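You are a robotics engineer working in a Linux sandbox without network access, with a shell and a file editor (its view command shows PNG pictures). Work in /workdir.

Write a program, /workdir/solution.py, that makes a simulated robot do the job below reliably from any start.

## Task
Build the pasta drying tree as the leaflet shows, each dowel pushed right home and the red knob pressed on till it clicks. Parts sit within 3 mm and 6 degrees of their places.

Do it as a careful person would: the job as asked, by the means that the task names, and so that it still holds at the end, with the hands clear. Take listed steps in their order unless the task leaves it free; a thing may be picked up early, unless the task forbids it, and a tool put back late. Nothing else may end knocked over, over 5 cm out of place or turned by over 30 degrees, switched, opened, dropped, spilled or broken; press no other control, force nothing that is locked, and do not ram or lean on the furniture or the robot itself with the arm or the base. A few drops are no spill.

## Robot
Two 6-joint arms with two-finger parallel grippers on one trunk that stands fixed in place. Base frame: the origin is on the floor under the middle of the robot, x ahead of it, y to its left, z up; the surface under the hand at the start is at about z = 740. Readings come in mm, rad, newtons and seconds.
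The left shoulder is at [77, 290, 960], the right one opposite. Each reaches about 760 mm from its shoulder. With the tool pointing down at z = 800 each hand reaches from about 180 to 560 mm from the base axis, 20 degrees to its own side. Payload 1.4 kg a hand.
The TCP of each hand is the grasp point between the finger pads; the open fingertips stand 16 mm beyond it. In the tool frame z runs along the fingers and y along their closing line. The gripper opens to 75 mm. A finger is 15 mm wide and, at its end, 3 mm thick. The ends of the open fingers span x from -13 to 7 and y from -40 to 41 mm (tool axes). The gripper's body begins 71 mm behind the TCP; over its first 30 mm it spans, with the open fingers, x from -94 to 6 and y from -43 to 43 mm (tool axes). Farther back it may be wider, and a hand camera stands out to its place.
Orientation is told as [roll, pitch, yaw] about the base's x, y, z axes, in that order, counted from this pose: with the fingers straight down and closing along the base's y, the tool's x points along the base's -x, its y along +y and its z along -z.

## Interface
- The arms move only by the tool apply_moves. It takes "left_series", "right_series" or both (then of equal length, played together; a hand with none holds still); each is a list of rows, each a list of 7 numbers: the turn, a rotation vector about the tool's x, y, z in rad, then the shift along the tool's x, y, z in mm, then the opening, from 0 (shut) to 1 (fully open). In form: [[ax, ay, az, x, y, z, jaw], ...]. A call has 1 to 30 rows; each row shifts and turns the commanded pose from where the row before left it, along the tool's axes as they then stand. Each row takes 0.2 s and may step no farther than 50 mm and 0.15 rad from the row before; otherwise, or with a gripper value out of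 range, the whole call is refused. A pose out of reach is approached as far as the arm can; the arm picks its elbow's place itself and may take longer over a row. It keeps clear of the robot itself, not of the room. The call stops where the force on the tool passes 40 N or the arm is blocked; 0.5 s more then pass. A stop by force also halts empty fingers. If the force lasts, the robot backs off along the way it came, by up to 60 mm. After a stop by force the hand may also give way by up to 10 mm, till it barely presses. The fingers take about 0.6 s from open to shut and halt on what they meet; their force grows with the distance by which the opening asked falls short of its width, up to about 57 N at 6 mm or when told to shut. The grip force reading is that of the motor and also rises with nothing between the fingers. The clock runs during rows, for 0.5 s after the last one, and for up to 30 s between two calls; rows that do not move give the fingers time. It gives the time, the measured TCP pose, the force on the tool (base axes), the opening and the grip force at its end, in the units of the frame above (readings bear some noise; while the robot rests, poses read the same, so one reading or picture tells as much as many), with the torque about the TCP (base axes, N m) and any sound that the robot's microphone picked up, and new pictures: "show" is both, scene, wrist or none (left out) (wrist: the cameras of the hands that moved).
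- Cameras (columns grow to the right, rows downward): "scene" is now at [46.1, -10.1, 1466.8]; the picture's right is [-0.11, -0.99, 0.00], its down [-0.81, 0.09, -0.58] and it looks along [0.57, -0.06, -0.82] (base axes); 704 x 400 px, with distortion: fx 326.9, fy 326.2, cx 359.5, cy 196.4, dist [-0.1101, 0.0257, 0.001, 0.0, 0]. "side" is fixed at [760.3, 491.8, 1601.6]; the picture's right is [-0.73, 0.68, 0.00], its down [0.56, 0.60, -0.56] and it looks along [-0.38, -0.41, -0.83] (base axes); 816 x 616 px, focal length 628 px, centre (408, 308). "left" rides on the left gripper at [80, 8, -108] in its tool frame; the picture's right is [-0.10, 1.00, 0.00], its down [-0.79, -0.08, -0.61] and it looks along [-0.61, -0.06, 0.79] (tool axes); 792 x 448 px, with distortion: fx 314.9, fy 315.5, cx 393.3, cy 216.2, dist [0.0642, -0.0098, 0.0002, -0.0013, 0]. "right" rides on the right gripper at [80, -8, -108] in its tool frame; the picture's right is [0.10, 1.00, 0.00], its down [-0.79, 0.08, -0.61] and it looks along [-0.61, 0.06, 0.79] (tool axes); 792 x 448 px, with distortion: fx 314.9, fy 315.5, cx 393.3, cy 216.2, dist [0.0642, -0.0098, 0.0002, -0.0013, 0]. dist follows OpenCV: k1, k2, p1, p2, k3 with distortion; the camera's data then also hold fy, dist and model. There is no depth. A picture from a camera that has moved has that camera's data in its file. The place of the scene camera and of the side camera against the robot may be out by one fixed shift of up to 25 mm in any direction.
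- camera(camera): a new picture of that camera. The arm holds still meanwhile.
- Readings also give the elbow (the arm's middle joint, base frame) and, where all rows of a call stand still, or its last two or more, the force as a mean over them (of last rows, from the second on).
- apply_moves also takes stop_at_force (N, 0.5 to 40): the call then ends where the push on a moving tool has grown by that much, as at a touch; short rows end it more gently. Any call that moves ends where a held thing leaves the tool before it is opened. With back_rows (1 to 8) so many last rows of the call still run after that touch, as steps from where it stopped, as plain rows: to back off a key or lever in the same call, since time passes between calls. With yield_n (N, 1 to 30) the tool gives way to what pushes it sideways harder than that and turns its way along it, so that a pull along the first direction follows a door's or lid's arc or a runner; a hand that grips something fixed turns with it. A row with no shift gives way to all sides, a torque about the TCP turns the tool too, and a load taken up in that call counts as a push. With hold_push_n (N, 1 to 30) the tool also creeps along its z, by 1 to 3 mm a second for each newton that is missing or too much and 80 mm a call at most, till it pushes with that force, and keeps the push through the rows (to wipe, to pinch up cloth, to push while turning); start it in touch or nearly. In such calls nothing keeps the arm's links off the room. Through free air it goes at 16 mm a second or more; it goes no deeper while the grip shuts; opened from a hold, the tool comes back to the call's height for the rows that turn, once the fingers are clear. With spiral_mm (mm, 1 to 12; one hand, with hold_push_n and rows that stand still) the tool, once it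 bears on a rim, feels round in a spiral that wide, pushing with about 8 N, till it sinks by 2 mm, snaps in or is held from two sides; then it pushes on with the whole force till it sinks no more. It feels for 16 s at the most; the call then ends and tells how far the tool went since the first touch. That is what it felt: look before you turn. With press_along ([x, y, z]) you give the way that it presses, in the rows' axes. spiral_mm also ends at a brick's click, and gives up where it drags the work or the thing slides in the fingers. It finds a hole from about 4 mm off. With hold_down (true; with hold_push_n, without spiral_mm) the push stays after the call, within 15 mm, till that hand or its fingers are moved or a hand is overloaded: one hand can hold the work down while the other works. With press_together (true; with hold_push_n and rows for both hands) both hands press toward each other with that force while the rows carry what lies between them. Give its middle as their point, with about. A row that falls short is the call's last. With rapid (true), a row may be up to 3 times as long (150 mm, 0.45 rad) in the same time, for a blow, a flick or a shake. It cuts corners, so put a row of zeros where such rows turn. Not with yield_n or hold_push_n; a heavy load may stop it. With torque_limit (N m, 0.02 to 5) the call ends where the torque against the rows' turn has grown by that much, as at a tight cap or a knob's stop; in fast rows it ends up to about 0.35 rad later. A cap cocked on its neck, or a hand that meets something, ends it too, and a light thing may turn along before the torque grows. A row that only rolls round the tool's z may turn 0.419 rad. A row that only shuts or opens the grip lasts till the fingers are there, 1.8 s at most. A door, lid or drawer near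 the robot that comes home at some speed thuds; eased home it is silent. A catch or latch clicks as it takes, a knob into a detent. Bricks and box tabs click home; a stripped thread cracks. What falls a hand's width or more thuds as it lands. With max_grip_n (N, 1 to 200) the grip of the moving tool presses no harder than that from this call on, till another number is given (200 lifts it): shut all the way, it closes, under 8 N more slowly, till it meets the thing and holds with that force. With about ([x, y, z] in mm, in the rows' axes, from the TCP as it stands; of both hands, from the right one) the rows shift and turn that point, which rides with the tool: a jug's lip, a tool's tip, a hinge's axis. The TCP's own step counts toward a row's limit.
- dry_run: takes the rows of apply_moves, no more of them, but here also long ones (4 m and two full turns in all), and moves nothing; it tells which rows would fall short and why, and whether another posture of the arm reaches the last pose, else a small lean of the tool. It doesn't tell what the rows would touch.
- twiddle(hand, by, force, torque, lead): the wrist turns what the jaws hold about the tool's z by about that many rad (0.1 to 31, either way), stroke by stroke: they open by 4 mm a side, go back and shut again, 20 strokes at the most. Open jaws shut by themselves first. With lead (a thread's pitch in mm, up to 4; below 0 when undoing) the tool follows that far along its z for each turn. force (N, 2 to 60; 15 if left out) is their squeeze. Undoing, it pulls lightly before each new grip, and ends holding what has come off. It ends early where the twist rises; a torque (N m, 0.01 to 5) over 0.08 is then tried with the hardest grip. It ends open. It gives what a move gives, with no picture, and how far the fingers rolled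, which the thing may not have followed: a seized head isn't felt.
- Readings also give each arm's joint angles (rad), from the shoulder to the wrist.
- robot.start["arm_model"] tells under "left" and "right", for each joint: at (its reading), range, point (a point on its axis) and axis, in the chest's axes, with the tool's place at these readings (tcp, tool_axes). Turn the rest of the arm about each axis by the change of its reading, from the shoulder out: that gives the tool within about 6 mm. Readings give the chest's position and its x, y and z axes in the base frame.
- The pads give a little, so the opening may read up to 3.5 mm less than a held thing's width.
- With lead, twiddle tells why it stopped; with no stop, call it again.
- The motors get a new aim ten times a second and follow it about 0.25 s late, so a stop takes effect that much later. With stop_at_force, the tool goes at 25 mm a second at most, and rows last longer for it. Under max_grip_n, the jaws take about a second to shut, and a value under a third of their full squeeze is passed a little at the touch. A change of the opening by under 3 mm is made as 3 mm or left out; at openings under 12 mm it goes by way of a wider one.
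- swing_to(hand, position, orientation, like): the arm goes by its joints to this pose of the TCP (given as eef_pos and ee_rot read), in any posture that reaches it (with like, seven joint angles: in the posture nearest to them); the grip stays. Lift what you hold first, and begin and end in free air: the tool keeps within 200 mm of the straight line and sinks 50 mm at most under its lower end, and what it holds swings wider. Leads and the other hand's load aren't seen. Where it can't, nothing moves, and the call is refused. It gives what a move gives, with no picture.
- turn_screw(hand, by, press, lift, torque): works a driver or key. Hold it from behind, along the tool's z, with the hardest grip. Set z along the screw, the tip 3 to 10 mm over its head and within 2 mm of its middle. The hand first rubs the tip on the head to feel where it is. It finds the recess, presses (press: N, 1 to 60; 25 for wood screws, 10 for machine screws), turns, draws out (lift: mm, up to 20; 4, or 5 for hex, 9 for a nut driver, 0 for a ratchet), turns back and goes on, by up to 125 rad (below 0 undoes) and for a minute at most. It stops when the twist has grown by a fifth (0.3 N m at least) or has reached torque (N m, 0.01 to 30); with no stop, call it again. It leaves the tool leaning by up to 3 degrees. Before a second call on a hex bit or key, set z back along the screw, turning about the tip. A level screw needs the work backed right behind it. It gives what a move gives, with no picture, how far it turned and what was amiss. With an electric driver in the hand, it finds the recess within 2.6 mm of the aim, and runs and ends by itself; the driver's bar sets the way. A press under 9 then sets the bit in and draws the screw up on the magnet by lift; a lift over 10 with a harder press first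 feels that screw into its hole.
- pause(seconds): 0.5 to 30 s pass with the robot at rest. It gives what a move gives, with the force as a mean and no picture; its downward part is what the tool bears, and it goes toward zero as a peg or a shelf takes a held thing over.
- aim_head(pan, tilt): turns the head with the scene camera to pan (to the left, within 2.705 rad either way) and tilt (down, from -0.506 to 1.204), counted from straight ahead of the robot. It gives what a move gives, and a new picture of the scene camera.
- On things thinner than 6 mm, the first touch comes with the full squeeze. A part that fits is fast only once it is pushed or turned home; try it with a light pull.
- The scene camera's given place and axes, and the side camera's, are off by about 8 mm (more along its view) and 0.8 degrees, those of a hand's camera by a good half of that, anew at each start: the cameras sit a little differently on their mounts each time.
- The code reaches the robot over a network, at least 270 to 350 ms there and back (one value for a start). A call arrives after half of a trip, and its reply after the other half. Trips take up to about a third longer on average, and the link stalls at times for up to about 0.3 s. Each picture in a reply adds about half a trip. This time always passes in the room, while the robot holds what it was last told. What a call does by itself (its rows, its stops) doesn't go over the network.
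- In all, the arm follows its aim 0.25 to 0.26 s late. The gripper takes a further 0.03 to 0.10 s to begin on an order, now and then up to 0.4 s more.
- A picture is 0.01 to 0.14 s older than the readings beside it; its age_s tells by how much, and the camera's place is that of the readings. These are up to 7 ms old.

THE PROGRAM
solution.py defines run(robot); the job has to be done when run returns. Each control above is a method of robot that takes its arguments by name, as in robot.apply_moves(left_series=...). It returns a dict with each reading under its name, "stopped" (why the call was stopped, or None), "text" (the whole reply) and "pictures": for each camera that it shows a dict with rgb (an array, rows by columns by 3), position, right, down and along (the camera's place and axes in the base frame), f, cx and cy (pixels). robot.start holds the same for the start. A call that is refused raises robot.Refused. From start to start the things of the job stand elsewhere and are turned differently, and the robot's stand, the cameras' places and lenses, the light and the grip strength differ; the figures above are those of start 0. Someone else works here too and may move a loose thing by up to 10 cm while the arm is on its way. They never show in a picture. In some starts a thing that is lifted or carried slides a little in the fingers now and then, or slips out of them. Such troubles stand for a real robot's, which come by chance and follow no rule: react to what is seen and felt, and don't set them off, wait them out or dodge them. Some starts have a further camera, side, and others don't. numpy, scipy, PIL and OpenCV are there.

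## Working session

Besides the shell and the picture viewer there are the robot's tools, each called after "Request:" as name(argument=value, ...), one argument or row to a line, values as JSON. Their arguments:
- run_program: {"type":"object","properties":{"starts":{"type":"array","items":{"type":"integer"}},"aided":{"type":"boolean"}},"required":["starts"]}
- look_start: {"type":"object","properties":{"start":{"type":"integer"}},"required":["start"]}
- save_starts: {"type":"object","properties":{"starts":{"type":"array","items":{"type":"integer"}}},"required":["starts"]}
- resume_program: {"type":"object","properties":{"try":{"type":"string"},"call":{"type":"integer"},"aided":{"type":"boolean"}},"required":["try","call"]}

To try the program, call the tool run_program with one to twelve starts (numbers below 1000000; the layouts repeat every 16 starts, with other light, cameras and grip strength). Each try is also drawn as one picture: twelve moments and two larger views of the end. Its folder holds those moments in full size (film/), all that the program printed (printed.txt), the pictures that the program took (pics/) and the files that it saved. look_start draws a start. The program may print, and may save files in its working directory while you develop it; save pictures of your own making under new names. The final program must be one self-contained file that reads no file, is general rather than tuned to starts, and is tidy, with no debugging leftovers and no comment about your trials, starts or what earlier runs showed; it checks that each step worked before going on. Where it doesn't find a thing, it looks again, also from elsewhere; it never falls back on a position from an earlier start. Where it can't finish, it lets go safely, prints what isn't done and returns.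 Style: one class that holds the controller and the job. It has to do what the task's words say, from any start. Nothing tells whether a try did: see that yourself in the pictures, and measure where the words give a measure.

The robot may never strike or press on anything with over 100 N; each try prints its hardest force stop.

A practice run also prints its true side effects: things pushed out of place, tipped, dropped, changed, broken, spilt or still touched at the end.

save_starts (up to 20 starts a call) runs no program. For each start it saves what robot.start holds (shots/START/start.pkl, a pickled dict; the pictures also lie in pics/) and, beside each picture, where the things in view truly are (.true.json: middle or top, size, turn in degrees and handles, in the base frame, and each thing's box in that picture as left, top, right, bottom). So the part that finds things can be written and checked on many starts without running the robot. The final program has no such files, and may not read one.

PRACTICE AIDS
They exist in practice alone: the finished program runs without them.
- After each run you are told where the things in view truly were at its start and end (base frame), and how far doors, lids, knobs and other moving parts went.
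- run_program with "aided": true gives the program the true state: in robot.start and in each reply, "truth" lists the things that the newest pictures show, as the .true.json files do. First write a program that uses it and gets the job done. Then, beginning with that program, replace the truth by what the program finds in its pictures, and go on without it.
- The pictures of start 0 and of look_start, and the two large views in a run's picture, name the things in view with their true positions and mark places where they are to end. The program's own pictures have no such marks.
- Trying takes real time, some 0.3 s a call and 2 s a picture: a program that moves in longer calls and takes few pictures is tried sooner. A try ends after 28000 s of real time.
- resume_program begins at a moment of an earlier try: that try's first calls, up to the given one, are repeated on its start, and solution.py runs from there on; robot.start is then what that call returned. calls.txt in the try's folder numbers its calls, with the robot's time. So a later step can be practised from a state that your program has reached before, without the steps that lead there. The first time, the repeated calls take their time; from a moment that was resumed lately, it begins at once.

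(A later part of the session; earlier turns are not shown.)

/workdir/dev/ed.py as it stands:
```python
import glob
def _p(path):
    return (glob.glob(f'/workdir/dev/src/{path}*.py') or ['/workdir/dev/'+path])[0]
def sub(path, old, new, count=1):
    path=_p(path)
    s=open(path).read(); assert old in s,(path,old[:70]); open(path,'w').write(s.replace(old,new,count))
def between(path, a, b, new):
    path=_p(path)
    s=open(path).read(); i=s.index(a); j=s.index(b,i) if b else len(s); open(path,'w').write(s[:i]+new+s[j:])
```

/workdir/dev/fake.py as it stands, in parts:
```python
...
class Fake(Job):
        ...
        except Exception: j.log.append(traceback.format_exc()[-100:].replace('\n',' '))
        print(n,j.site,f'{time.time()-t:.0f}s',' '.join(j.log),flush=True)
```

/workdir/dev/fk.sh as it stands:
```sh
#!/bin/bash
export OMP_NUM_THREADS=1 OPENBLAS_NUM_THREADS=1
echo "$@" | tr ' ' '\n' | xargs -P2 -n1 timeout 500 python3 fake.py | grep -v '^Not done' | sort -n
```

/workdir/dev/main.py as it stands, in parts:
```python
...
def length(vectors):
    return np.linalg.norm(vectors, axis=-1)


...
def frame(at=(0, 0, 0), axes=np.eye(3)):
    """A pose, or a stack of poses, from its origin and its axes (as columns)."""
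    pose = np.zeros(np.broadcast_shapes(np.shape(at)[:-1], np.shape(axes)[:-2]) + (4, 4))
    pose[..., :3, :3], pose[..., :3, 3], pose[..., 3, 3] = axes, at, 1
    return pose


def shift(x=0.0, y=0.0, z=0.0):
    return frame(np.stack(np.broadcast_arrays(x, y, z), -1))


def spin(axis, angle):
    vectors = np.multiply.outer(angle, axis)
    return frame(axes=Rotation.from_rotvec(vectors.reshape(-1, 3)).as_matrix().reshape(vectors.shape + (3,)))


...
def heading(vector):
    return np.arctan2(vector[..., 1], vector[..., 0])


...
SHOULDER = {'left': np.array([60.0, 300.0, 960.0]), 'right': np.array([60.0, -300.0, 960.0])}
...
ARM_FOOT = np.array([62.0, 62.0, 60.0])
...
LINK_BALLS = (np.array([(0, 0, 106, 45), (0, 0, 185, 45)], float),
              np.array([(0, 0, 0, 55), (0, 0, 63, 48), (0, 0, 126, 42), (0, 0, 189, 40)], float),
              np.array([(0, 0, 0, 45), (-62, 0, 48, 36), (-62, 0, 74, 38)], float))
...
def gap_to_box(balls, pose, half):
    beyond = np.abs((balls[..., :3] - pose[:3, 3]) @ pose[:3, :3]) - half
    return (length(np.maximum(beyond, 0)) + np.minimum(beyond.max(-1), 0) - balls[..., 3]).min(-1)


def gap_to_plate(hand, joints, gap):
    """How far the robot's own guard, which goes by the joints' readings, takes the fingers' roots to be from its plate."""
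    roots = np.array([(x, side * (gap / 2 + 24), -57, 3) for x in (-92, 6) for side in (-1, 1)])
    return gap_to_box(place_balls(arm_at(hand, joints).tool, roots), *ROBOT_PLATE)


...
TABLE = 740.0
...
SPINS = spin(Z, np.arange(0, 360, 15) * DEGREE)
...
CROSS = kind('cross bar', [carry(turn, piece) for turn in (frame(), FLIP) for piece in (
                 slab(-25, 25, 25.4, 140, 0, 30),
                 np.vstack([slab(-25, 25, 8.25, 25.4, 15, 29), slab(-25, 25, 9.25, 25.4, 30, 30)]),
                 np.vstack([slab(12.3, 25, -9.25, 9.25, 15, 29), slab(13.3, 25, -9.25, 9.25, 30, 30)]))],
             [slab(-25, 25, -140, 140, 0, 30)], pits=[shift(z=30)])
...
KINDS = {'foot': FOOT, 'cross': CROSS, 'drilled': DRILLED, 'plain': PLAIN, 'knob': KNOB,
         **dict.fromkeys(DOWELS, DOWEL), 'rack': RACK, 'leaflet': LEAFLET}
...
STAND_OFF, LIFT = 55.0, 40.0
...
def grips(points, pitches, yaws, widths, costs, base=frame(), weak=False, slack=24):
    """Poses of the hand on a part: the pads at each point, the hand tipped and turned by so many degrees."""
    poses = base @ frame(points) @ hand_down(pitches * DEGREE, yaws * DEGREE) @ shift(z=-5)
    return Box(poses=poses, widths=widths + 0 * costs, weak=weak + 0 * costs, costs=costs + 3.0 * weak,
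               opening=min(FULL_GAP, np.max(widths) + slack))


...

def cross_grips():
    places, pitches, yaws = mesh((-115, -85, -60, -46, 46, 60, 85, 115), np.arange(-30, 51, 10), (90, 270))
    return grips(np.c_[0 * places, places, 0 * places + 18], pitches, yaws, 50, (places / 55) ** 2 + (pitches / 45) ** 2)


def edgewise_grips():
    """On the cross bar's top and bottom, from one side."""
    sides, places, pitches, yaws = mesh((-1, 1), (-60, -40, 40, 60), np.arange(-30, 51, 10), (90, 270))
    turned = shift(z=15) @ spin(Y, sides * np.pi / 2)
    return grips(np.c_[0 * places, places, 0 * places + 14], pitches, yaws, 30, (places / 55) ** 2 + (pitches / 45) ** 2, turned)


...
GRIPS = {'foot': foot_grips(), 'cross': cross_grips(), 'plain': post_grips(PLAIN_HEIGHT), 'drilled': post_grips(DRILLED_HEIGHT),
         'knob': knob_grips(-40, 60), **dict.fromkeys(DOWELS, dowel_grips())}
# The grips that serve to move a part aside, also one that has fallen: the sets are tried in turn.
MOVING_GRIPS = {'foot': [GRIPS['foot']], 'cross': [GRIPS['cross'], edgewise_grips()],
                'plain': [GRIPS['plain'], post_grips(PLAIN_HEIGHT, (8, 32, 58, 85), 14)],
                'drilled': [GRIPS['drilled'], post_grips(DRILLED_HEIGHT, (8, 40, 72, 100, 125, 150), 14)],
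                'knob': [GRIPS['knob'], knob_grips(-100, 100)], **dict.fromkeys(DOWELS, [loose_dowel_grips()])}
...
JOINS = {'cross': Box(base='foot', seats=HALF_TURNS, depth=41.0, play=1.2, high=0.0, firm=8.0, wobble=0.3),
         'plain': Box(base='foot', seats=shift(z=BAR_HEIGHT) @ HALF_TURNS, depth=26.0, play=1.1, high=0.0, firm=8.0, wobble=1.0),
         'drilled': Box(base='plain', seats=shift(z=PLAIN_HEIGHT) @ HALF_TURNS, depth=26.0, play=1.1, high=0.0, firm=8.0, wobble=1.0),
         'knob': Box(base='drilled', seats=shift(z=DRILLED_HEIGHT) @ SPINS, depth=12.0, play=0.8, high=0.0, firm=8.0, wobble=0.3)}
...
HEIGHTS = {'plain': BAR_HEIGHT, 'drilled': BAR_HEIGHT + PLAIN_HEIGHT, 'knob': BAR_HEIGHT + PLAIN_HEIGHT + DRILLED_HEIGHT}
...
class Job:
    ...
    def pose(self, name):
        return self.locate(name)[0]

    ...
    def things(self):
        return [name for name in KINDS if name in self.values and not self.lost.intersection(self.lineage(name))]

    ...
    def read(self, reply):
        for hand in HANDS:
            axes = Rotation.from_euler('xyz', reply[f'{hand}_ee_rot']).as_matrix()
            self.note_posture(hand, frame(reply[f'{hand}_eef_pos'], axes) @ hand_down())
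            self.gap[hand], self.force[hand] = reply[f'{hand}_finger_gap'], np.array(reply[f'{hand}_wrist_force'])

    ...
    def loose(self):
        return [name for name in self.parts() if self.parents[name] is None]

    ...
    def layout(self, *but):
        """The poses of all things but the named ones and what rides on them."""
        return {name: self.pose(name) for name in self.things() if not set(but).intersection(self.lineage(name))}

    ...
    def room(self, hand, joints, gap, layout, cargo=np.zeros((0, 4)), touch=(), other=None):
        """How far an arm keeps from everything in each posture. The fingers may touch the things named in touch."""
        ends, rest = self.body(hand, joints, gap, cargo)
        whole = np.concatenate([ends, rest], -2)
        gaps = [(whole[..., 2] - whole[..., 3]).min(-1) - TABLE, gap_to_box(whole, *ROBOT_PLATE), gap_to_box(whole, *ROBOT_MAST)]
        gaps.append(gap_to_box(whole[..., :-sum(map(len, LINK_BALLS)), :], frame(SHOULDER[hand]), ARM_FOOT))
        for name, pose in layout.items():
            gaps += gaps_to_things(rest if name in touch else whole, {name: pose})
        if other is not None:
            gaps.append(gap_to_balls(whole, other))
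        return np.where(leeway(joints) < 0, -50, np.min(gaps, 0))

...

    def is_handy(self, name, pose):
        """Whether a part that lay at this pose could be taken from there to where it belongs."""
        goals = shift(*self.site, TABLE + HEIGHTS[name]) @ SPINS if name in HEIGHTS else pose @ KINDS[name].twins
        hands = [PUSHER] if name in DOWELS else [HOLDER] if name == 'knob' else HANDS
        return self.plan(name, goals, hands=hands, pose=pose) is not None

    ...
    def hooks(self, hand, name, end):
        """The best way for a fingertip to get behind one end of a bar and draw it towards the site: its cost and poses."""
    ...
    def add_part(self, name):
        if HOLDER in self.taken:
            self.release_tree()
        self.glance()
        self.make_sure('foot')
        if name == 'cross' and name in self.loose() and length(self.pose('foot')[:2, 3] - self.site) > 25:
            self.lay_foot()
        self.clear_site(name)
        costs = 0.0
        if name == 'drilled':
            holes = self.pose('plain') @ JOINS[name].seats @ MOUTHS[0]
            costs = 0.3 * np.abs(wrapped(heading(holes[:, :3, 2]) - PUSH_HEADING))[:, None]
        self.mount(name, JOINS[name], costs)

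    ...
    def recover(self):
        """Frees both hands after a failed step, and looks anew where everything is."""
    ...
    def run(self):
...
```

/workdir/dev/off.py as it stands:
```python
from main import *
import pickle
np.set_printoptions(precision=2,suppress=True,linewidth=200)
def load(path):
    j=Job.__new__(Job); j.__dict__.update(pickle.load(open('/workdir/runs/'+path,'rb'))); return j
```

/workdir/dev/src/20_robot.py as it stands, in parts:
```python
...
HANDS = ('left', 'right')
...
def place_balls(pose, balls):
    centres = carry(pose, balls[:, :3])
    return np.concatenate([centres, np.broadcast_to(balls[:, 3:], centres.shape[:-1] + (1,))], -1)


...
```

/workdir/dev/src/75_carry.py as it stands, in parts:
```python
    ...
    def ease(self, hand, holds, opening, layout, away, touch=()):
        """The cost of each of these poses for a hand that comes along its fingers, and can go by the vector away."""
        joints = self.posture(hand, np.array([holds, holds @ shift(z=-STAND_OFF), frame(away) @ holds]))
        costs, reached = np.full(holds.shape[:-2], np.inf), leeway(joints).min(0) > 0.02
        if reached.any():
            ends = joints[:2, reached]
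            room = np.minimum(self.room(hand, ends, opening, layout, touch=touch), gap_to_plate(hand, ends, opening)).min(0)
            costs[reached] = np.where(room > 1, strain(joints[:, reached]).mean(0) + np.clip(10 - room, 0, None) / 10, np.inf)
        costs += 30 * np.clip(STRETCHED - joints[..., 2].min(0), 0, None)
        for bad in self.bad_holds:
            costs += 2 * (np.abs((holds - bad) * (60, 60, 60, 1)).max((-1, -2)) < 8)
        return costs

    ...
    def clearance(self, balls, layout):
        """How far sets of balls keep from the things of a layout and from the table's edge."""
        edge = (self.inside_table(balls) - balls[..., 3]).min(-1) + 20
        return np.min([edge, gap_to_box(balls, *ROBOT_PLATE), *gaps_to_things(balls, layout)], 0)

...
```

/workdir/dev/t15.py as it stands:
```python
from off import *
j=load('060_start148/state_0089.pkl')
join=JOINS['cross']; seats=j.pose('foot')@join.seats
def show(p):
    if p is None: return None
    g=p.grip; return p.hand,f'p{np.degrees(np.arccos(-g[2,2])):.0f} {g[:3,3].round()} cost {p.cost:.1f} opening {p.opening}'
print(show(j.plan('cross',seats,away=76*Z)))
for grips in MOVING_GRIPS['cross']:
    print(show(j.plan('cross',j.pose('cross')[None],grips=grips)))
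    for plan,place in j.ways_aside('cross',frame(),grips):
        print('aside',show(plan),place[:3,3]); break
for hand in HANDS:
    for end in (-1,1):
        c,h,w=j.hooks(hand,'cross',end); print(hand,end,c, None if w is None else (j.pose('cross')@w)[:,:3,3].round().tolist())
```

```bash
cd /workdir/dev; export OMP_NUM_THREADS=1; cp src_v11/75_carry.py src/75_carry.py; python3 - <<'E'
from ed import *
sub('60','''        gaps.append(gap_to_box(whole[..., :-sum(map(len, LINK_BALLS)), :], frame(SHOULDER[hand]), ARM_FOOT))
''','''        gaps.append(gap_to_box(whole[..., :-sum(map(len, LINK_BALLS)), :], frame(SHOULDER[hand]), ARM_FOOT))
        gaps.append(gap_to_plate(hand, joints, gap))
''')
sub('75','''            costs += 2 * (np.abs((holds - bad) * (60, 60, 60, 1)).max((-1, -2)) < 8)
''','''            apart = np.abs((holds - bad) * (60, 60, 60, 1)).max((-1, -2))
            costs += 1.5 * (apart < 8) + 0.5 * (apart < 40)
''')
E
cat src/[1-8]*.py > main.py; python3 t15.py; time ./fk.sh $(seq 16 47) > /tmp/fk_new.txt; cut -c1-210 /tmp/fk_new.txt; grep -c FAIL /tmp/fk_new.txt
```

```text
('left', 'p20 [ 0. 48. 23.] cost 3.0 opening 74')
('left', 'p0 [ 0. 46. 23.] cost 2.6 opening 74')
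aside ('left', 'p10 [-0. 45. 23.] cost 2.1 opening 74') [380. 160. 740.]
None
left -1 inf [[225.0, -112.0, 806.0], [225.0, -112.0, 766.0], [225.0, -98.0, 766.0], [255.0, -76.0, 766.0], [355.0, -48.0, 766.0]]
left 1 -2.589840972405053 [[225.0, 191.0, 807.0], [225.0, 191.0, 767.0], [225.0, 177.0, 767.0], [255.0, 155.0, 767.0], [355.0, 127.0, 767.0]]
right -1 inf [[226.0, -115.0, 804.0], [226.0, -115.0, 764.0], [226.0, -101.0, 764.0], [256.0, -79.0, 764.0], [356.0, -52.0, 764.0]]
right 1 -1.2636587072571308 [[226.0, 192.0, 806.0], [226.0, 192.0, 766.0], [225.0, 178.0, 766.0], [255.0, 155.0, 766.0], [355.0, 127.0, 766.0]]
The knob looks home after the strongest push, but no click was heard.
The knob looks home after the strongest push, but no click was heard.
The knob looks home after the strongest push, but no click was heard.
The knob looks home after the strongest push, but no click was heard.
The knob looks home after the strongest push, but no click was heard.
The knob looks home after the strongest push, but no click was heard.
The knob looks home after the strongest push, but no click was heard.
The knob looks home after the strongest push, but no click was heard.
The knob looks home after the strongest push, but no click was heard.
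The knob looks home after the strongest push, but no click was heard.
The knob looks home after the strongest push, but no click was heard.
The knob looks home after the strongest push, but no click was heard.
The knob looks home after the strongest push, but no click was heard.
The knob looks home after the strongest push, but no click was heard.
The knob looks home after the strongest push, but no click was heard.
The knob looks home after the strongest push, but no click was heard.
The knob looks home after the strongest push, but no click was heard.
The knob looks home after the strongest push, but no click was heard.
The knob looks home after the strongest push, but no click was heard.
The knob looks home after the strongest push, but no click was heard.
The knob looks home after the strongest push, but no click was heard.
The knob looks home after the strongest push, but no click was heard.
The knob looks home after the strongest push, but no click was heard.
The knob looks home after the strongest push, but no click was heard.
The knob looks home after the strongest push, but no click was heard.
The knob looks home after the strongest push, but no click was heard.
The knob looks home after the strongest push, but no click was heard.
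The knob looks home after the strongest push, but no click was heard.
The knob looks home after the strongest push, but no click was heard.
The knob looks home after the strongest push, but no click was heard.
The knob looks home after the strongest push, but no click was heard.
The knob looks home after the strongest push, but no click was heard.
16 [400. -60.] 7s foot:lp6c1.0 cross:lp20c2.1 plain:rp8c0.4 drilled:rp32c1.2 Tp60 Tp68 Tp68 d1:lp40@128c4.6 Tp68 d2:lp40@138c4.6 Tp68 d3:lp40@138c4.6 Tp68 d4:lp40@138c4.6 Tp68 d5:lp45@139c4.5 Tp68 d6:lp50@129c4
17 [400. -60.] 11s foot:lp6c0.2 cross:rp0c1.7 plain:rp8c0.5 drilled:rp24c0.3 Tp60 Tp68 d1:lp30@138c5.2 Tp68 d2:lp35@128c5.0 Tp68 d3:lp35@138c4.9 Tp68 d4:lp40@128c4.9 Tp68 d5:lp40@128c4.8 Tp68 d6:lp45@129c4.9 Tp
18 [400. -60.] 8s knob:rp15c1.1 foot:rp2c0.4 cross:rp0c2.0 plain:rp16c0.3 drilled:rp24c0.3 Tp68 Tp68 d1:lp25@137c9.3 d1:lp50@139c3.1 Tp68 d2:lp30@128c5.7 Tp68 d3:lp30@128c5.6 Tp68 d4:lp35@128c5.5 Tp68 d5:lp40@1
19 [430. -60.] 22s knob:rp20c0.2 foot:rp22c1.0 cross:rp10c2.1 plain:rp8c0.4 drilled:rp32c0.3 Tp68 Tp68 d1:lp45@129c4.5 Tp68 d2:lp50@129c4.4 Tp68 d3:lp40@138c4.5 Tp68 d4:lp50@129c8.3 d4:lp50@139c3.0 Tp68 d5:lp40
20 [400. -60.] 14s plain:rp16c0.3 knob:rp15c0.2 foot:rp46c1.8 cross:rp20c1.9 plain:rp8c0.5 drilled:rp24c0.6 Tp60 Tp60 Tp68 d1:lp35@128c9.0 d1:lp50@139c3.1 Tp68 d2:lp35@128c4.9 Tp68 d3:lp35@138c4.9 Tp68 d4:lp35@
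21 [400. -60.] 12s drilled:rp24c0.1 plain:rp16c0.3 foot:rp2c0.3 cross:rp10c2.0 plain:rp16c0.3 drilled:rp24c0.4 Tp68 d1:lp20@127c6.2 Tp68 d2:lp25@127c6.1 Tp68 d3:lp30@128c6.0 Tp68 d4:lp35@118c5.9 Tp68 d5:lp35@11
22 [ 450. -100.] 12s knob:rp10c0.4 foot:rp2c0.7 cross:rp10c1.9 plain:rp32c0.8 drilled:rp32c0.5 Tp68 Tp68 d1:lp45@129c4.2 Tp68 d2:lp50@139c4.2 Tp68 d3:lp50@139c4.3 Tp60 d4:lp50@139c4.9 Tp60 d5:lp50@139c5.1 Tp60 
23 [400. -60.] 13s plain:rp16c0.3 foot:lp6c0.3 cross:rp10c1.9 plain:rp8c0.4 drilled:rp24c0.8 Tp60 Tp68 d1:lp30@138c5.5 Tp68 d2:lp30@138c5.0 Tp68 d3:lp35@128c5.0 Tp68 d4:lp35@138c5.0 Tp68 d5:lp40@128c4.9 Tp68 d6
24 [400. -60.] 15s cross:rp10c1.5 foot:rp14c0.2 cross:rp0c1.8 plain:rp8c0.3 drilled:rp24c0.3 Tp68 d1:lp40@128c4.9 Tp68 d2:lp45@129c4.7 Tp68 d3:lp40@138c4.6 Tp68 d4:lp40@138c4.6 Tp68 d5:lp45@139c4.6 Tp68 d6:lp50
25 [440. -60.] 19s drilled:rp40c0.5 plain:rp16c0.3 knob:rp15c0.6 foot:lp14c0.4 TOW cross cross:rp40c5.8 plain:rp8c0.6 drilled:rp32c0.6 Tp68 Tp68 d1:lp50@129c4.5 Tp68 d2:lp50@129c4.5 Tp68 d3:lp40@138c4.5 Tp68 d4
26 [400. -50.] 10s cross:rp0c2.0 foot:lp38c1.2 cross:rp0c1.6 plain:rp32c0.4 drilled:lp40c1.3 Tp60 Tp60 Tp60 Tp68 d1:lp50@129c4.3 Tp68 d2:lp50@129c4.3 Tp68 d3:lp50@129c4.3 Tp68 d4:lp50@129c4.4 Tp68 d5:lp50@129c4
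27 [390. -60.] 14s plain:rp16c0.3 knob:rp25c0.1 foot:rp22c1.2 cross:rp0c1.9 plain:rp16c0.3 drilled:rp48c2.6 Tp60 Tp68 Tp68 d1:lp50@129c4.1 Tp68 d2:lp45@139c4.1 Tp68 d3:lp50@129c4.1 Tp68 d4:lp50@129c4.2 Tp68 d5:
28 [400. -60.] 16s drilled:rp16c0.0 knob:rp20c0.3 foot:lp14c0.5 cross:rp40c3.7 plain:lp16c0.3 drilled:rp24c0.9 Tp60 Tp60 Tp68 Tp68 d1:lp40@128c4.6 Tp68 d2:lp50@129c4.2 Tp68 d3:lp50@129c4.2 Tp68 d4:lp50@129c4.3 
29 [400. -60.] 13s drilled:rp16c0.0 knob:rp10c0.2 foot:lp14c0.5 cross:lp20c1.9 plain:rp8c0.5 drilled:rp24c0.4 Tp68 Tp68 d1:lp40@138c4.6 Tp68 d2:lp45@129c4.5 Tp68 d3:lp40@138c4.6 Tp68 d4:lp40@138c4.6 Tp68 d5:lp4
30 [450. -60.] 9s foot:rp6c0.2 cross:lp50c3.1 plain:rp8c0.4 drilled:rp32c1.2 Tp68 Tp68 Tp68 Tp68 d1:lp50@129c4.2 Tp68 d2:lp45@129c4.1 Tp68 d3:lp45@129c4.2 Tp68 d4:lp45@129c4.2 Tp68 d5:lp45@139c4.3 Tp68 d6:lp50@
31 [400. -60.] 13s plain:rp16c0.3 knob:rp5c0.3 foot:rp30c1.4 cross:lp20c1.9 plain:rp8c0.4 drilled:rp24c1.0 Tp68 Tp68 Tp68 Tp68 d1:lp30@128c4.8 Tp68 d2:lp45@129c4.1 Tp68 d3:lp50@129c3.9 Tp68 d4:lp50@129c4.0 Tp68
32 [400. -60.] 6s foot:lp14c1.1 cross:lp20c2.1 plain:rp8c0.4 drilled:rp32c1.3 Tp60 Tp68 Tp68 d1:lp40@138c4.7 Tp68 d2:lp40@138c4.6 Tp68 d3:lp40@138c4.6 Tp68 d4:lp45@139c4.5 Tp68 d5:lp45@139c4.5 Tp68 d6:lp50@129c
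33 [400. -60.] 8s foot:lp14c0.3 cross:rp0c1.6 plain:rp8c0.4 drilled:rp24c0.4 Tp60 Tp68 d1:lp30@138c5.3 Tp68 d2:lp35@128c5.0 Tp68 d3:lp35@128c5.0 Tp68 d4:lp40@128c5.0 Tp68 d5:lp40@128c4.9 Tp68 d6:lp40@138c5.0 Tp
34 [400. -60.] 8s knob:rp20c1.3 foot:rp6c0.5 cross:rp0c2.0 plain:rp16c0.3 drilled:rp24c0.4 Tp60 Tp68 d1:lp30@128c9.4 d1:lp50@139c3.0 Tp68 d2:lp30@128c5.6 Tp68 d3:lp35@128c5.6 Tp68 d4:lp35@128c5.5 Tp68 d5:lp40@1
35 [430. -60.] 19s knob:rp20c0.2 foot:rp22c1.0 cross:rp10c2.1 plain:rp8c0.4 drilled:rp32c0.3 Tp68 Tp68 d1:lp45@129c4.6 Tp68 d2:lp50@129c4.5 Tp68 d3:lp40@138c4.5 Tp60 d4:lp50@129c8.3 d4:lp50@139c3.0 Tp60 d5:lp20
36 [400. -60.] 13s plain:rp16c0.3 knob:rp15c0.2 foot:rp46c1.8 cross:rp20c1.9 plain:rp8c0.5 drilled:rp24c0.7 Tp60 Tp60 Tp68 d1:lp35@128c9.3 d1:lp50@139c3.1 Tp68 d2:lp35@128c5.0 Tp68 d3:lp35@128c4.9 Tp68 d4:lp40@
37 [400. -60.] 13s drilled:rp24c0.1 plain:rp16c0.3 foot:rp2c0.3 cross:rp10c2.0 plain:rp16c0.3 drilled:rp24c0.5 Tp68 d1:lp20@127c6.2 Tp68 d2:lp30@118c6.0 Tp68 d3:lp30@128c5.9 Tp68 d4:lp35@118c5.8 Tp68 d5:lp35@12
38 [ 450. -100.] 11s knob:rp10c0.4 foot:rp2c0.7 cross:rp10c1.9 plain:rp32c0.8 drilled:rp32c0.5 Tp68 Tp68 d1:lp50@129c4.0 Tp68 d2:lp50@129c4.0 Tp68 d3:lp50@129c4.1 Tp60 d4:lp50@129c4.3 Tp60 d5:lp50@139c4.4 Tp60 
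39 [400. -60.] 12s plain:rp16c0.3 foot:lp14c0.4 cross:rp10c1.8 plain:rp8c0.5 drilled:rp24c0.9 Tp60 Tp68 d1:lp30@138c5.7 Tp68 d2:lp30@138c5.1 Tp68 d3:lp35@128c5.0 Tp68 d4:lp40@128c5.1 Tp68 d5:lp40@128c5.0 Tp68 d
40 [400. -60.] 15s cross:rp10c1.5 foot:rp14c0.2 cross:rp0c1.8 plain:rp8c0.3 drilled:rp32c0.4 Tp68 d1:lp35@138c5.0 Tp68 d2:lp40@138c4.8 Tp68 d3:lp40@138c4.6 Tp68 d4:lp40@138c4.6 Tp68 d5:lp45@139c4.6 Tp68 d6:lp45
41 [440. -60.] 19s drilled:rp40c0.5 plain:rp16c0.3 knob:rp15c0.6 foot:lp14c0.4 TOW cross cross:rp40c5.7 plain:rp8c0.6 drilled:rp32c0.6 Tp68 Tp68 d1:lp50@129c4.5 Tp68 d2:lp50@129c4.5 Tp68 d3:lp50@129c4.5 Tp60 d4
42 [400. -50.] 11s cross:rp0c2.0 foot:lp38c1.2 cross:rp0c1.6 plain:rp32c0.4 drilled:lp40c1.3 Tp60 Tp60 Tp60 Tp68 d1:lp50@129c4.3 Tp68 d2:lp50@129c4.3 Tp68 d3:lp50@129c4.4 Tp68 d4:lp50@129c4.4 Tp68 d5:lp50@129c4
43 [390. -60.] 14s plain:rp16c0.3 knob:rp25c0.2 foot:rp22c1.2 cross:rp0c1.9 plain:rp16c0.3 drilled:rp48c2.6 Tp60 Tp68 Tp68 d1:lp50@129c4.1 Tp68 d2:lp50@129c4.1 Tp68 d3:lp50@129c4.1 Tp68 d4:lp50@129c4.2 Tp68 d5:
44 [400. -60.] 15s drilled:rp16c0.0 knob:rp20c0.3 foot:lp14c0.5 cross:rp40c3.6 plain:lp16c0.3 drilled:rp24c1.0 Tp60 Tp60 Tp68 Tp68 d1:lp35@138c4.8 Tp68 d2:lp50@129c4.2 Tp68 d3:lp50@129c4.2 Tp68 d4:lp50@129c4.4 
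45 [400. -60.] 12s drilled:rp16c0.0 knob:rp10c0.2 foot:lp14c0.5 cross:rp30c3.4 plain:rp8c0.5 drilled:rp24c0.4 Tp68 Tp68 d1:lp40@138c4.8 Tp68 d2:lp40@138c4.6 Tp68 d3:lp40@138c4.6 Tp68 d4:lp40@138c4.6 Tp68 d5:lp4
46 [450. -60.] 9s foot:rp6c0.2 cross:lp50c3.1 plain:rp8c0.4 drilled:rp32c1.2 Tp68 Tp68 Tp68 Tp68 d1:lp50@129c4.2 Tp68 d2:lp50@129c4.1 Tp68 d3:lp50@129c4.1 Tp60 d4:lp50@139c4.3 Tp60 d5:lp50@139c4.3 Tp60 d6:lp50@
47 [400. -60.] 12s plain:rp16c0.3 knob:rp5c0.3 foot:rp30c1.4 cross:lp20c1.9 plain:rp8c0.4 drilled:rp32c1.1 Tp68 Tp68 Tp68 Tp68 d1:lp30@128c4.9 Tp68 d2:lp40@138c4.2 Tp68 d3:lp50@129c3.9 Tp68 d4:lp50@129c4.1 Tp68
0
real	3m32.796s
user	6m33.697s
sys	0m16.094s
```

```bash
cd /workdir/dev; export OMP_NUM_THREADS=1 OPENBLAS_NUM_THREADS=1; cat > fake4.py <<'E'
from fake import *
import io, contextlib
n=int(sys.argv[1]); t=time.time(); j=Fake(n%16,n//16)
rng=np.random.default_rng(n)
d=np.r_[-12,rng.normal(0,8),0]
for name in j.things(): j.values[name]=shift(*d)@j.values[name]
for h in HANDS: j.values[h+' arm']=rng.normal(0,1,6)*np.array([.03,.015,.015,.05,.035,.035])
with contextlib.redirect_stdout(io.StringIO()):
    try: j.run()
    except Exception: j.log.append('FAIL '+traceback.format_exc()[-100:].replace('\n',' '))
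print(n,n%16,' '.join(x for x in j.log if x.startswith(('FAIL','TOW','NOW','cross','foot','knob'))),flush=True)
E
seq 48 95 | xargs -P2 -n1 timeout 200 python3 fake4.py | sort -n -k2 -k1
```

```text
48 0 foot:lp14c1.1 cross:lp20c2.6 knob:rp30c0.3
64 0 foot:lp14c1.0 cross:rp30c2.6 knob:rp30c0.4
80 0 foot:lp14c1.5 cross:rp30c2.6 knob:rp35c0.4
49 1 foot:lp6c0.2 cross:rp0c1.6 knob:rp35c0.2
65 1 foot:lp6c0.2 cross:rp0c1.6 knob:rp30c0.1
81 1 foot:lp6c0.2 cross:rp0c1.7 knob:rp30c0.1
50 2 knob:rp25c1.8 foot:lp14c0.3 cross:rp0c2.0 knob:rp35c0.2
66 2 knob:rp25c1.8 foot:lp14c0.3 cross:rp0c2.0 knob:rp30c0.1
82 2 knob:rp25c1.8 foot:lp14c0.3 cross:rp0c2.0 knob:rp35c0.2
51 3 knob:rp20c0.2 foot:rp22c1.1 cross:rp10c2.0 knob:rp35c0.2
67 3 knob:rp20c0.2 foot:rp22c1.1 cross:rp10c2.0 knob:rp35c0.2
83 3 knob:rp20c0.2 foot:rp22c1.1 cross:rp10c2.0 knob:rp35c0.2
52 4 knob:rp10c0.3 foot:rp46c1.8 cross:lp10c2.6 NOWATCH knob:rp35c0.2
68 4 knob:rp10c0.3 foot:rp46c1.9 cross:lp10c2.6 NOWATCH knob:rp30c0.1
84 4 knob:rp10c0.4 foot:rp46c1.8 cross:rp40c3.4 knob:rp35c0.2
53 5 foot:rp2c0.3 cross:rp10c2.1 knob:rp40c5.1
69 5 foot:rp2c0.3 cross:rp10c2.0 knob:rp35c4.9
85 5 foot:rp2c0.3 cross:rp10c2.0 knob:rp35c4.4
54 6 knob:rp10c0.5 foot:rp2c0.7 cross:rp0c1.8 knob:rp30c0.1
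70 6 knob:rp15c0.4 foot:rp2c0.6 cross:rp0c1.8 knob:rp35c0.2
86 6 knob:rp10c0.6 foot:rp6c0.7 cross:rp0c1.8 knob:rp35c0.2
55 7 foot:lp14c0.6 cross:rp10c1.8 knob:rp30c0.2
71 7 foot:lp6c0.3 cross:rp10c1.9 knob:rp30c0.1
87 7 foot:lp14c0.4 cross:rp10c1.8 knob:rp35c0.3
56 8 cross:rp10c1.5 foot:rp6c0.1 cross:rp0c1.8 knob:rp35c4.7
72 8 cross:rp10c1.5 foot:rp6c0.1 cross:rp0c1.8 knob:rp40c5.1
88 8 cross:rp10c1.5 foot:rp6c0.1 cross:rp0c1.8 knob:rp40c5.0
57 9 knob:rp15c0.6 foot:lp14c0.4 TOW cross cross:rp40c4.2 knob:rp35c0.2
73 9 knob:rp15c0.5 foot:lp14c0.4 TOW cross cross:rp40c4.1 knob:rp35c0.2
89 9 knob:rp15c0.6 foot:lp14c0.4 TOW cross cross:rp40c4.1 knob:rp35c0.2
58 10 cross:rp10c2.0 foot:lp30c0.9 cross:rp0c1.7 knob:rp30c0.3
74 10 cross:rp10c2.0 foot:lp30c0.8 cross:rp0c1.7 knob:rp30c0.1
90 10 cross:rp10c2.0 foot:lp30c0.9 cross:rp0c1.7 knob:rp35c0.3
59 11 knob:rp20c0.3 foot:rp14c0.8 cross:rp0c1.9 knob:rp30c0.1
75 11 knob:rp20c0.3 foot:rp14c0.8 cross:rp0c2.0 knob:rp35c0.2
91 11 knob:rp20c0.3 foot:rp14c0.8 cross:rp0c1.9 knob:rp30c0.1
60 12 knob:rp20c0.3 foot:lp14c0.6 cross:rp0c2.3 knob:rp30c0.1
76 12 knob:rp20c0.3 foot:lp14c0.6 cross:rp0c2.5 knob:rp35c0.2
92 12 knob:rp15c0.3 foot:lp14c0.6 cross:rp0c2.4 knob:rp35c0.2
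61 13 knob:rp15c0.2 foot:lp14c0.5 cross:lp20c2.0 cross:lp20c2.0 knob:rp35c0.2
77 13 knob:rp15c0.2 foot:lp6c0.5 cross:rp40c5.9 knob:rp35c0.2
93 13 knob:rp15c0.2 foot:lp6c0.4 cross:rp30c3.9 knob:rp30c0.1
62 14 foot:rp2c0.7 cross:lp50c2.7 cross:lp0c1.5 cross:lp0c1.5 cross:lp0c1.5 cross:lp0c1.5 FAIL the cross bar: there is no grip on the cross bar
78 14 foot:rp6c0.7 cross:lp50c2.7 knob:rp35c0.2
94 14 foot:rp6c0.5 cross:lp50c2.7 knob:rp40c0.3
63 15 knob:rp5c0.3 foot:rp30c0.9 cross:lp20c1.9 knob:rp30c0.1
79 15 knob:rp5c0.3 foot:rp30c0.9 cross:lp20c2.0 knob:rp30c0.1
95 15 knob:rp5c0.3 foot:rp22c0.8 cross:lp20c1.9 knob:rp35c0.2
```

```bash
cd /workdir/dev; export OMP_NUM_THREADS=1 OPENBLAS_NUM_THREADS=1; cat > t16.py <<'E'
exec(open('fake4.py').read().split("print(n,n%16")[0])
print(j.log)
print('site',j.site,'foot',j.pose('foot')[:3,3],np.degrees(heading(j.pose('foot')[:3,0])),'cross',j.pose('cross')[:3,3],np.degrees(heading(j.pose('cross')[:3,0])))
for k,v in j.layout().items(): print(k,v[:3,3].round(),np.degrees(heading(v[:3,0])).round())
join=JOINS['cross']; seats=j.pose('foot')@join.seats; g=GRIPS['cross']
for h in HANDS:
    print(h,j.values[h+' arm'])
    put=j.ease(h,seats[:,None]@g.poses,g.opening,j.layout('cross'),76*Z)
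    take=j.ease(h,(j.pose('cross')@CROSS.twins)[:,None]@g.poses,g.opening,j.layout(),LIFT*Z,['cross'])
    print(' put',np.isfinite(put).sum(1),'take',np.isfinite(take).sum(1))
    for k in np.flatnonzero(np.isfinite(put).any(0)): print('   ',g.poses[k][:3,3].round(),np.degrees(np.arccos(-g.poses[k][2,2])).round(),put[:,k],take[:,k])
E
python3 t16.py 62
```

```text
['foot:rp2c0.7', 'cross:lp50c2.7', 'cross:lp0c1.5', 'cross:lp0c1.5', 'cross:lp0c1.5', 'cross:lp0c1.5', 'FAIL the cross bar: there is no grip on the cross bar']
site [450. -60.] foot [450. -60. 740.] 140.0 cross [530. 130. 740.] 59.99999999999999
foot [450. -60. 740.] 140.0
cross [530. 130. 740.] 60.0
drilled [ 569. -233.  740.] -35.0
plain [ 364. -243.  740.] 158.0
knob [ 429. -411.  740.] -134.0
dowel 1 [369. 551. 761.] 50.0
dowel 2 [409. 543. 761.] 50.0
dowel 3 [448. 536. 761.] 50.0
dowel 4 [487. 528. 761.] 50.0
dowel 5 [526. 520. 761.] 50.0
dowel 6 [566. 512. 761.] 50.0
dowel 7 [605. 505. 761.] 50.0
dowel 8 [644. 497. 761.] 50.0
rack [489. 431. 740.] -101.0
leaflet [704. 401. 740.] 0.0
left [-0.04 -0.01 -0.01 -0.05 -0.01 -0.01]
 put [0 0] take [35]
right [-0.06 -0.02 -0.   -0.05 -0.01  0.05]
 put [37 37] take [0]
    [   0. -114.   23.] 10.0 [inf 0.4] [inf]
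    [  -0. -115.   23.] 0.0 [ inf 0.45] [inf]
    [  -0. -116.   23.] 10.0 [ inf 0.48] [inf]
    [  -0. -117.   23.] 20.0 [ inf 0.49] [inf]
    [  -0. -118.   22.] 30.0 [ inf 0.49] [inf]
    [   0. -112.   22.] 30.0 [0.91  inf] [inf]
    [  0. -84.  23.] 10.0 [ inf 0.39] [inf]
    [ -0. -85.  23.] 0.0 [ inf 0.44] [inf]
    [ -0. -86.  23.] 10.0 [ inf 0.47] [inf]
    [ -0. -87.  23.] 20.0 [ inf 0.48] [inf]
    [  0. -83.  23.] 20.0 [0.45  inf] [inf]
    [ -0. -88.  22.] 30.0 [ inf 0.48] [inf]
    [  0. -82.  22.] 30.0 [0.43  inf] [inf]
    [ -0. -88.  22.] 40.0 [ inf 0.46] [inf]
    [  0. -82.  22.] 40.0 [0.4 inf] [inf]
    [  0. -81.  21.] 50.0 [0.49  inf] [inf]
    [  0. -59.  23.] 10.0 [ inf 1.13] [inf]
    [ -0. -60.  23.] 0.0 [ inf 0.44] [inf]
    [ -0. -61.  23.] 10.0 [ inf 0.46] [inf]
    [  0. -59.  23.] 10.0 [6.21  inf] [inf]
    [ -0. -62.  23.] 20.0 [ inf 0.71] [inf]
    [  0. -58.  23.] 20.0 [0.45  inf] [inf]
    [ -0. -62.  22.] 30.0 [ inf 0.67] [inf]
    [  0. -58.  22.] 30.0 [0.44  inf] [inf]
    [ -0. -63.  22.] 40.0 [ inf 0.44] [inf]
    [  0. -57.  22.] 40.0 [0.4 inf] [inf]
    [ -0. -64.  21.] 50.0 [ inf 0.68] [inf]
    [  0. -56.  21.] 50.0 [0.4 inf] [inf]
    [ -0. -47.  23.] 10.0 [ inf 0.92] [inf]
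    [  0. -45.  23.] 10.0 [0.45  inf] [inf]
    [ -0. -48.  23.] 20.0 [ inf 0.51] [inf]
    [  0. -44.  23.] 20.0 [0.46  inf] [inf]
    [ -0. -48.  22.] 30.0 [inf 0.7] [inf]
    [  0. -44.  22.] 30.0 [0.47  inf] [inf]
    [ -0. -49.  22.] 40.0 [ inf 0.78] [inf]
    [  0. -43.  22.] 40.0 [0.78  inf] [inf]
    [ -0. -50.  21.] 50.0 [ inf 0.73] [inf]
    [-0. 45. 23.] 10.0 [ inf 0.45] [inf]
    [ 0. 47. 23.] 10.0 [0.92  inf] [inf]
    [-0. 44. 23.] 20.0 [ inf 0.46] [inf]
    [ 0. 48. 23.] 20.0 [0.51  inf] [inf]
    [-0. 44. 22.] 30.0 [ inf 0.47] [inf]
    [ 0. 48. 22.] 30.0 [0.7 inf] [inf]
    [-0. 43. 22.] 40.0 [ inf 0.78] [inf]
    [ 0. 49. 22.] 40.0 [0.78  inf] [inf]
    [ 0. 50. 21.] 50.0 [0.73  inf] [inf]
    [-0. 59. 23.] 10.0 [1.13  inf] [inf]
    [ 0. 60. 23.] 0.0 [0.44  inf] [inf]
    [-0. 59. 23.] 10.0 [ inf 6.21] [inf]
    [ 0. 61. 23.] 10.0 [0.46  inf] [inf]
    [-0. 58. 23.] 20.0 [ inf 0.45] [inf]
    [ 0. 62. 23.] 20.0 [0.71  inf] [inf]
    [-0. 58. 22.] 30.0 [ inf 0.44] [inf]
    [ 0. 62. 22.] 30.0 [0.67  inf] [inf]
    [-0. 57. 22.] 40.0 [inf 0.4] [inf]
    [ 0. 63. 22.] 40.0 [0.44  inf] [inf]
    [-0. 56. 21.] 50.0 [inf 0.4] [inf]
    [ 0. 64. 21.] 50.0 [0.68  inf] [inf]
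    [-0. 84. 23.] 10.0 [0.39  inf] [inf]
    [ 0. 85. 23.] 0.0 [0.44  inf] [inf]
    [ 0. 86. 23.] 10.0 [0.47  inf] [inf]
    [-0. 83. 23.] 20.0 [ inf 0.45] [inf]
    [ 0. 87. 23.] 20.0 [0.48  inf] [inf]
    [-0. 82. 22.] 30.0 [ inf 0.43] [inf]
    [ 0. 88. 22.] 30.0 [0.48  inf] [inf]
    [-0. 82. 22.] 40.0 [inf 0.4] [inf]
    [ 0. 88. 22.] 40.0 [0.46  inf] [inf]
    [-0. 81. 21.] 50.0 [ inf 0.49] [inf]
    [ -0. 114.  23.] 10.0 [0.4 inf] [inf]
    [  0. 115.  23.] 0.0 [0.45  inf] [inf]
    [  0. 116.  23.] 10.0 [0.48  inf] [inf]
    [  0. 117.  23.] 20.0 [0.49  inf] [inf]
    [ -0. 112.  22.] 30.0 [ inf 0.91] [inf]
    [  0. 118.  22.] 30.0 [0.49  inf] [inf]
```

```bash
cd /workdir/dev; export OMP_NUM_THREADS=1 OPENBLAS_NUM_THREADS=1; python3 - <<'E'
from ed import *
sub('75','''    def is_handy(self, name, pose):
        """Whether a part that lay at this pose could be taken from there to where it belongs."""
        goals = shift(*self.site, TABLE + HEIGHTS[name]) @ SPINS if name in HEIGHTS else pose @ KINDS[name].twins
''','''    def foot_is_laid(self):
        return length(self.pose('foot')[:2, 3] - self.site) <= 25

    def is_handy(self, name, pose):
        """Whether a part that lay at this pose could be taken from there to where it belongs."""
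        goals = shift(*self.site, TABLE + HEIGHTS[name]) @ SPINS if name in HEIGHTS else pose @ KINDS[name].twins
        if name == 'cross' and self.foot_is_laid():
            goals = self.pose('foot') @ JOINS[name].seats
''')
sub('85',"name in self.loose() and length(self.pose('foot')[:2, 3] - self.site) > 25:","name in self.loose() and not self.foot_is_laid():")
E
cat src/[1-8]*.py > main.py; python3 fake4.py 62; cat fake2.py fake3.py; grep -n "def loose\|def strays\|def things\|def missing\|def on_seat\|def has_fallen\|def racked" -A4 src/*.py | cut -c1-190
```

```text
62 14 foot:rp2c0.7 cross:lp50c2.7 cross:rp50c3.4 knob:rp35c0.2
from fake import *
mode=sys.argv[1]
class F(Fake):
    def choose_dowel(s,seats,costs):
        spare=[n for n in s.loose() if n in DOWELS]
        if mode=='sh':
            spare.sort(key=lambda n: length(carry(s.pose(n),DOWEL.middle)-SHOULDER[PUSHER]))
            return next((n for n in spare if s.plan(n,seats,costs,np.zeros(3),[PUSHER])),spare[0])
        P={n:s.plan(n,seats,costs,np.zeros(3),[PUSHER]) for n in spare}
        P={n:p.cost for n,p in P.items() if p}
        if not P: return spare[0]
        return (max if mode=='hard' else min)(P,key=P.get)
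for n in map(int,sys.argv[2:]):
    j=F(n%16,n//16); j.run()
    print(mode,n,' '.join(x.replace(':l',' ') for x in j.log if re.match(r'd\d|FAIL',x)),flush=True)
from fake import *
n=int(sys.argv[1])
class F(Fake):
    def choose_site(s):
        s.site=np.array(site,float)
    def choose_dowel(s,seats,costs):
        spare=[n for n in s.loose() if n in DOWELS]
        spare.sort(key=lambda n: length(carry(s.pose(n),DOWEL.middle)-SHOULDER[PUSHER]))
        if mode=='site': spare.sort(key=lambda n: length(carry(s.pose(n),DOWEL.middle)[:2]-s.site))
        return next((n for n in spare if s.plan(n,seats,costs,np.zeros(3),[PUSHER])),spare[0])
mode=sys.argv[2]
for site in [(430,-60),(400,-100),(430,-110),(400,-140),(370,-100),(450,-130)]:
    j=F(n%16,n//16); j.run()
    print(mode,site,' '.join(x.replace(':l',' ') for x in j.log if re.match(r'd\d|FAIL|knob',x)),flush=True)
print([carry(Fake(n).pose(d),DOWEL.middle).round() for d in DOWELS])
src/30_shapes.py:227:def loose_dowel_grips():
src/30_shapes.py-228-    """Anywhere along a dowel, best at its middle."""
src/30_shapes.py-229-    places, heights, pitches = mesh((20, 55, 95, 135, 170), (2, 6, 9), np.arange(-30, 46, 15))
src/30_shapes.py-230-    costs = ((pitches - 10) / 40) ** 2 + ((places - 95) / 60) ** 2 + heights / 5
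src/30_shapes.py-231-    return grips(np.c_[places, 0 * places, heights], pitches, 180, 10, costs, inverse(LAID), slack=16)
--
src/50_filter.py:59:    def loosen(self, name, doubt):
src/50_filter.py-60-        self.covariance[self.slots[name], self.slots[name]] += doubt
src/50_filter.py-61-
src/50_filter.py-62-    def locate(self, name):
src/50_filter.py-63-        """A node's pose in the base frame, and how that moves with the values."""
--
src/50_filter.py:82:    def things(self):
src/50_filter.py-83-        return [name for name in KINDS if name in self.values and not self.lost.intersection(self.lineage(name))]
src/50_filter.py-84-
src/50_filter.py-85-    def parts(self):
src/50_filter.py-86-        return [name for name in self.things() if KINDS[name].tracked]
--
src/55_survey.py:64:    def has_fallen(self, name):
src/55_survey.py-65-        return name in self.left_at and (name in self.dropped or name in self.seats)
src/55_survey.py-66-
src/55_survey.py-67-    def touches(self, name, pose):
src/55_survey.py-68-        return self.clearance(place_balls(pose, KINDS[name].balls), self.layout(name)) < 6
--
src/55_survey.py:199:    def loose(self):
src/55_survey.py-200-        return [name for name in self.parts() if self.parents[name] is None]
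src/55_survey.py-201-
src/55_survey.py:202:    def strays(self):
src/55_survey.py-203-        """The parts that may have gone elsewhere: the loose ones, and those that fell over their seats."""
src/55_survey.py-204-        return [name for name in self.parts() if self.parents[name] is None or name in self.dropped and self.on_seat(name)]
src/55_survey.py-205-
src/55_survey.py:206:    def missing(self):
src/55_survey.py-207-        return [name for name in self.lost if KINDS[name].tracked]
src/55_survey.py-208-
src/55_survey.py:209:    def on_seat(self, name):
src/55_survey.py-210-        """Whether a part was last known on its seat, but not yet found to be home."""
src/55_survey.py-211-        return name in self.seats and name not in self.placed and self.parents[name] in KINDS
src/55_survey.py-212-
src/55_survey.py-213-    def unexplained(self, view):
--
src/55_survey.py:235:    def racked(self, pose):
src/55_survey.py-236-        """Whether a dowel at this pose lies across both rails of its rest. They all do at the first look."""
src/55_survey.py-237-        if 'rack' in self.lost:
src/55_survey.py-238-            return True
src/55_survey.py-239-        pose = inverse(self.pose('rack')) @ pose
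```

```bash
cd /workdir/dev; export OMP_NUM_THREADS=1 OPENBLAS_NUM_THREADS=1; cat > fake5.py <<'E'
from fake import *
import io, contextlib
n=int(sys.argv[1]); t=time.time()
rng=np.random.default_rng(n)
class F(Fake):
    victims=list(rng.choice(['foot','cross','plain','drilled','knob'],2,replace=False))
    def take_hold(s,name,plan):
        if name in s.victims and s.parents[name] is None and rng.random()<0.7:
            s.victims.remove(name); P=s.pose(name)
            for _ in range(200):
                a=rng.uniform(0,7); r=rng.uniform(40,100)
                Q=shift(r*np.cos(a),r*np.sin(a))@P@spin(Z,rng.normal(0,.3))
                near=min(length(Q[:2,3]-SHOULDER[h][:2]) for h in HANDS)
                if s.clearance(place_balls(Q,KINDS[name].balls),s.layout(name))>22 and near<600 and Q[0,3]>215:
                    s.values[name]=Q; s.log.append(f'MOVED {name} {Q[:2,3].round()} {np.degrees(heading(Q[:3,0])):.0f}'); raise RuntimeError('moved')
        super().take_hold(name,plan)
    def steps(s):
        st=super().steps(); return st[:7]+st[-1:]
    def attempt(s,label,step):
        for k in range(4):
            try:
                if k: s.recover()
                step(); return True
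            except RuntimeError as e:
                if str(e)!='moved': s.log.append(f'TROUBLE {label}: {e}'); s.tb=traceback.format_exc()
        s.log.append('FAIL'); return False
j=F(n%16,n//16)
d=np.r_[rng.normal(0,8,2),0]
for name in j.things(): j.values[name]=shift(*d)@j.values[name]
for h in HANDS: j.values[h+' arm']=rng.normal(0,1,6)*np.array([.03,.015,.015,.05,.035,.035])
with contextlib.redirect_stdout(io.StringIO()):
    try: j.run()
    except Exception: j.log.append('FAIL '+traceback.format_exc()[-100:].replace('\n',' '))
bad=any(x.startswith(('FAIL','TROUBLE')) for x in j.log)
print(n,n%16,f'{time.time()-t:.0f}s',*([x for x in j.log if not x.startswith(('T6','Tp','d1'))] if bad else ['ok']),flush=True)
E
(seq 96 255 | xargs -P2 -n1 timeout 200 python3 fake5.py > /tmp/f5.txt) ; grep -c ' ok' /tmp/f5.txt; grep -v ' ok' /tmp/f5.txt | sort -n -k2 -k1 | cut -c1-420
```

```text
Still running in the background as job /tmp/bash_jobs.1000/85405520ad3a (pid 14441).
```

```bash
cat /tmp/bash_jobs.1000/85405520ad3a/stdout; wc -l /tmp/f5.txt
```

```text
159
132 4 18s plain:rp16c0.3 knob:rp10c0.3 foot:rp46c1.9 TOW cross TROUBLE the cross bar: no hand reaches the cross bar TOW cross TROUBLE the cross bar: no hand reaches the cross bar TOW cross TROUBLE the cross bar: no hand reaches the cross bar TOW cross TROUBLE the cross bar: no hand reaches the cross bar FAIL
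160 /tmp/f5.txt
```

```bash
cd /workdir/dev; export OMP_NUM_THREADS=1 OPENBLAS_NUM_THREADS=1; cat > t16.py <<'E'
exec(open('fake5.py').read().split("bad=any")[0].replace("range(4)","range(1)"))
print(d)
for k,v in j.layout().items(): print(k,v[:3,3].round(),np.degrees(heading(v[:3,0])).round())
import main
for h in HANDS:
    print(h,j.values[h+' arm'])
    for g in MOVING_GRIPS['cross']:
        take=j.ease(h,(j.pose('cross')@CROSS.twins)[:,None]@g.poses,g.opening,j.layout(),LIFT*Z,['cross'])
        print(' take',np.isfinite(take).sum(1))
    for end in (-1,1): print(' hook',end,j.hooks(h,'cross',end)[0])
old=main.gap_to_plate; main.gap_to_plate=lambda h,q,g: old(h,q,g)+100
for h in HANDS:
    for g in MOVING_GRIPS['cross']:
        take=j.ease(h,(j.pose('cross')@CROSS.twins)[:,None]@g.poses,g.opening,j.layout(),LIFT*Z,['cross'])
        print(' take',np.isfinite(take).sum(1))
    for end in (-1,1): print(' hook',end,j.hooks(h,'cross',end)[0])
E
python3 t16.py 132
```

```text
[-13.32  -1.32   0.  ]
foot [400. -60. 740.] 120.0
cross [225.  51. 740.] -178.0
drilled [ 306. -351.  740.] -95.0
plain [ 410. -290.  740.] 0.0
knob [ 410. -410.  740.] 0.0
dowel 1 [213. 467. 761.] 55.0
dowel 2 [253. 463. 761.] 55.0
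dowel 3 [292. 459. 761.] 55.0
dowel 4 [332. 455. 761.] 55.0
dowel 5 [372. 451. 761.] 55.0
dowel 6 [412. 447. 761.] 55.0
dowel 7 [452. 443. 761.] 55.0
dowel 8 [491. 439. 761.] 55.0
rack [342. 359. 740.] -96.0
leaflet [557. 329. 740.] 0.0
left [ 0.03 -0.02  0.01 -0.05 -0.04  0.03]
 take [0]
 take [0]
 hook -1 inf
 hook 1 inf
right [-0.05 -0.01  0.02 -0.03 -0.07 -0.04]
 take [0]
 take [0]
 hook -1 inf
 hook 1 inf
 take [5]
 take [0]
 hook -1 -1.6888969911390046
 hook 1 inf
 take [5]
 take [0]
 hook -1 inf
 hook 1 inf
```

```bash
cd /workdir/dev; export OMP_NUM_THREADS=1 OPENBLAS_NUM_THREADS=1; python3 - <<'E'
from ed import *
sub('30','def cross_grips():','def cross_grips(slack=24):')
sub('30','''    return grips(np.c_[0 * places, places, 0 * places + 18], pitches, yaws, 50, (places / 55) ** 2 + (pitches / 45) ** 2)
''','''    costs = (places / 55) ** 2 + (pitches / 45) ** 2
    return grips(np.c_[0 * places, places, 0 * places + 18], pitches, yaws, 50, costs, slack=slack)
''')
sub('30',"'cross': [GRIPS['cross'], edgewise_grips()],","'cross': [GRIPS['cross'], edgewise_grips(), cross_grips(11)],")
E
cat src/[1-8]*.py > main.py; python3 fake5.py 132; for s in $(seq 16 16 480); do echo $((s+4)) $((s+13)); done | tr ' ' '\n' | xargs -P2 -n1 timeout 200 python3 fake4.py | grep -c FAIL
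```

```text
132 4 12s ok
0
```

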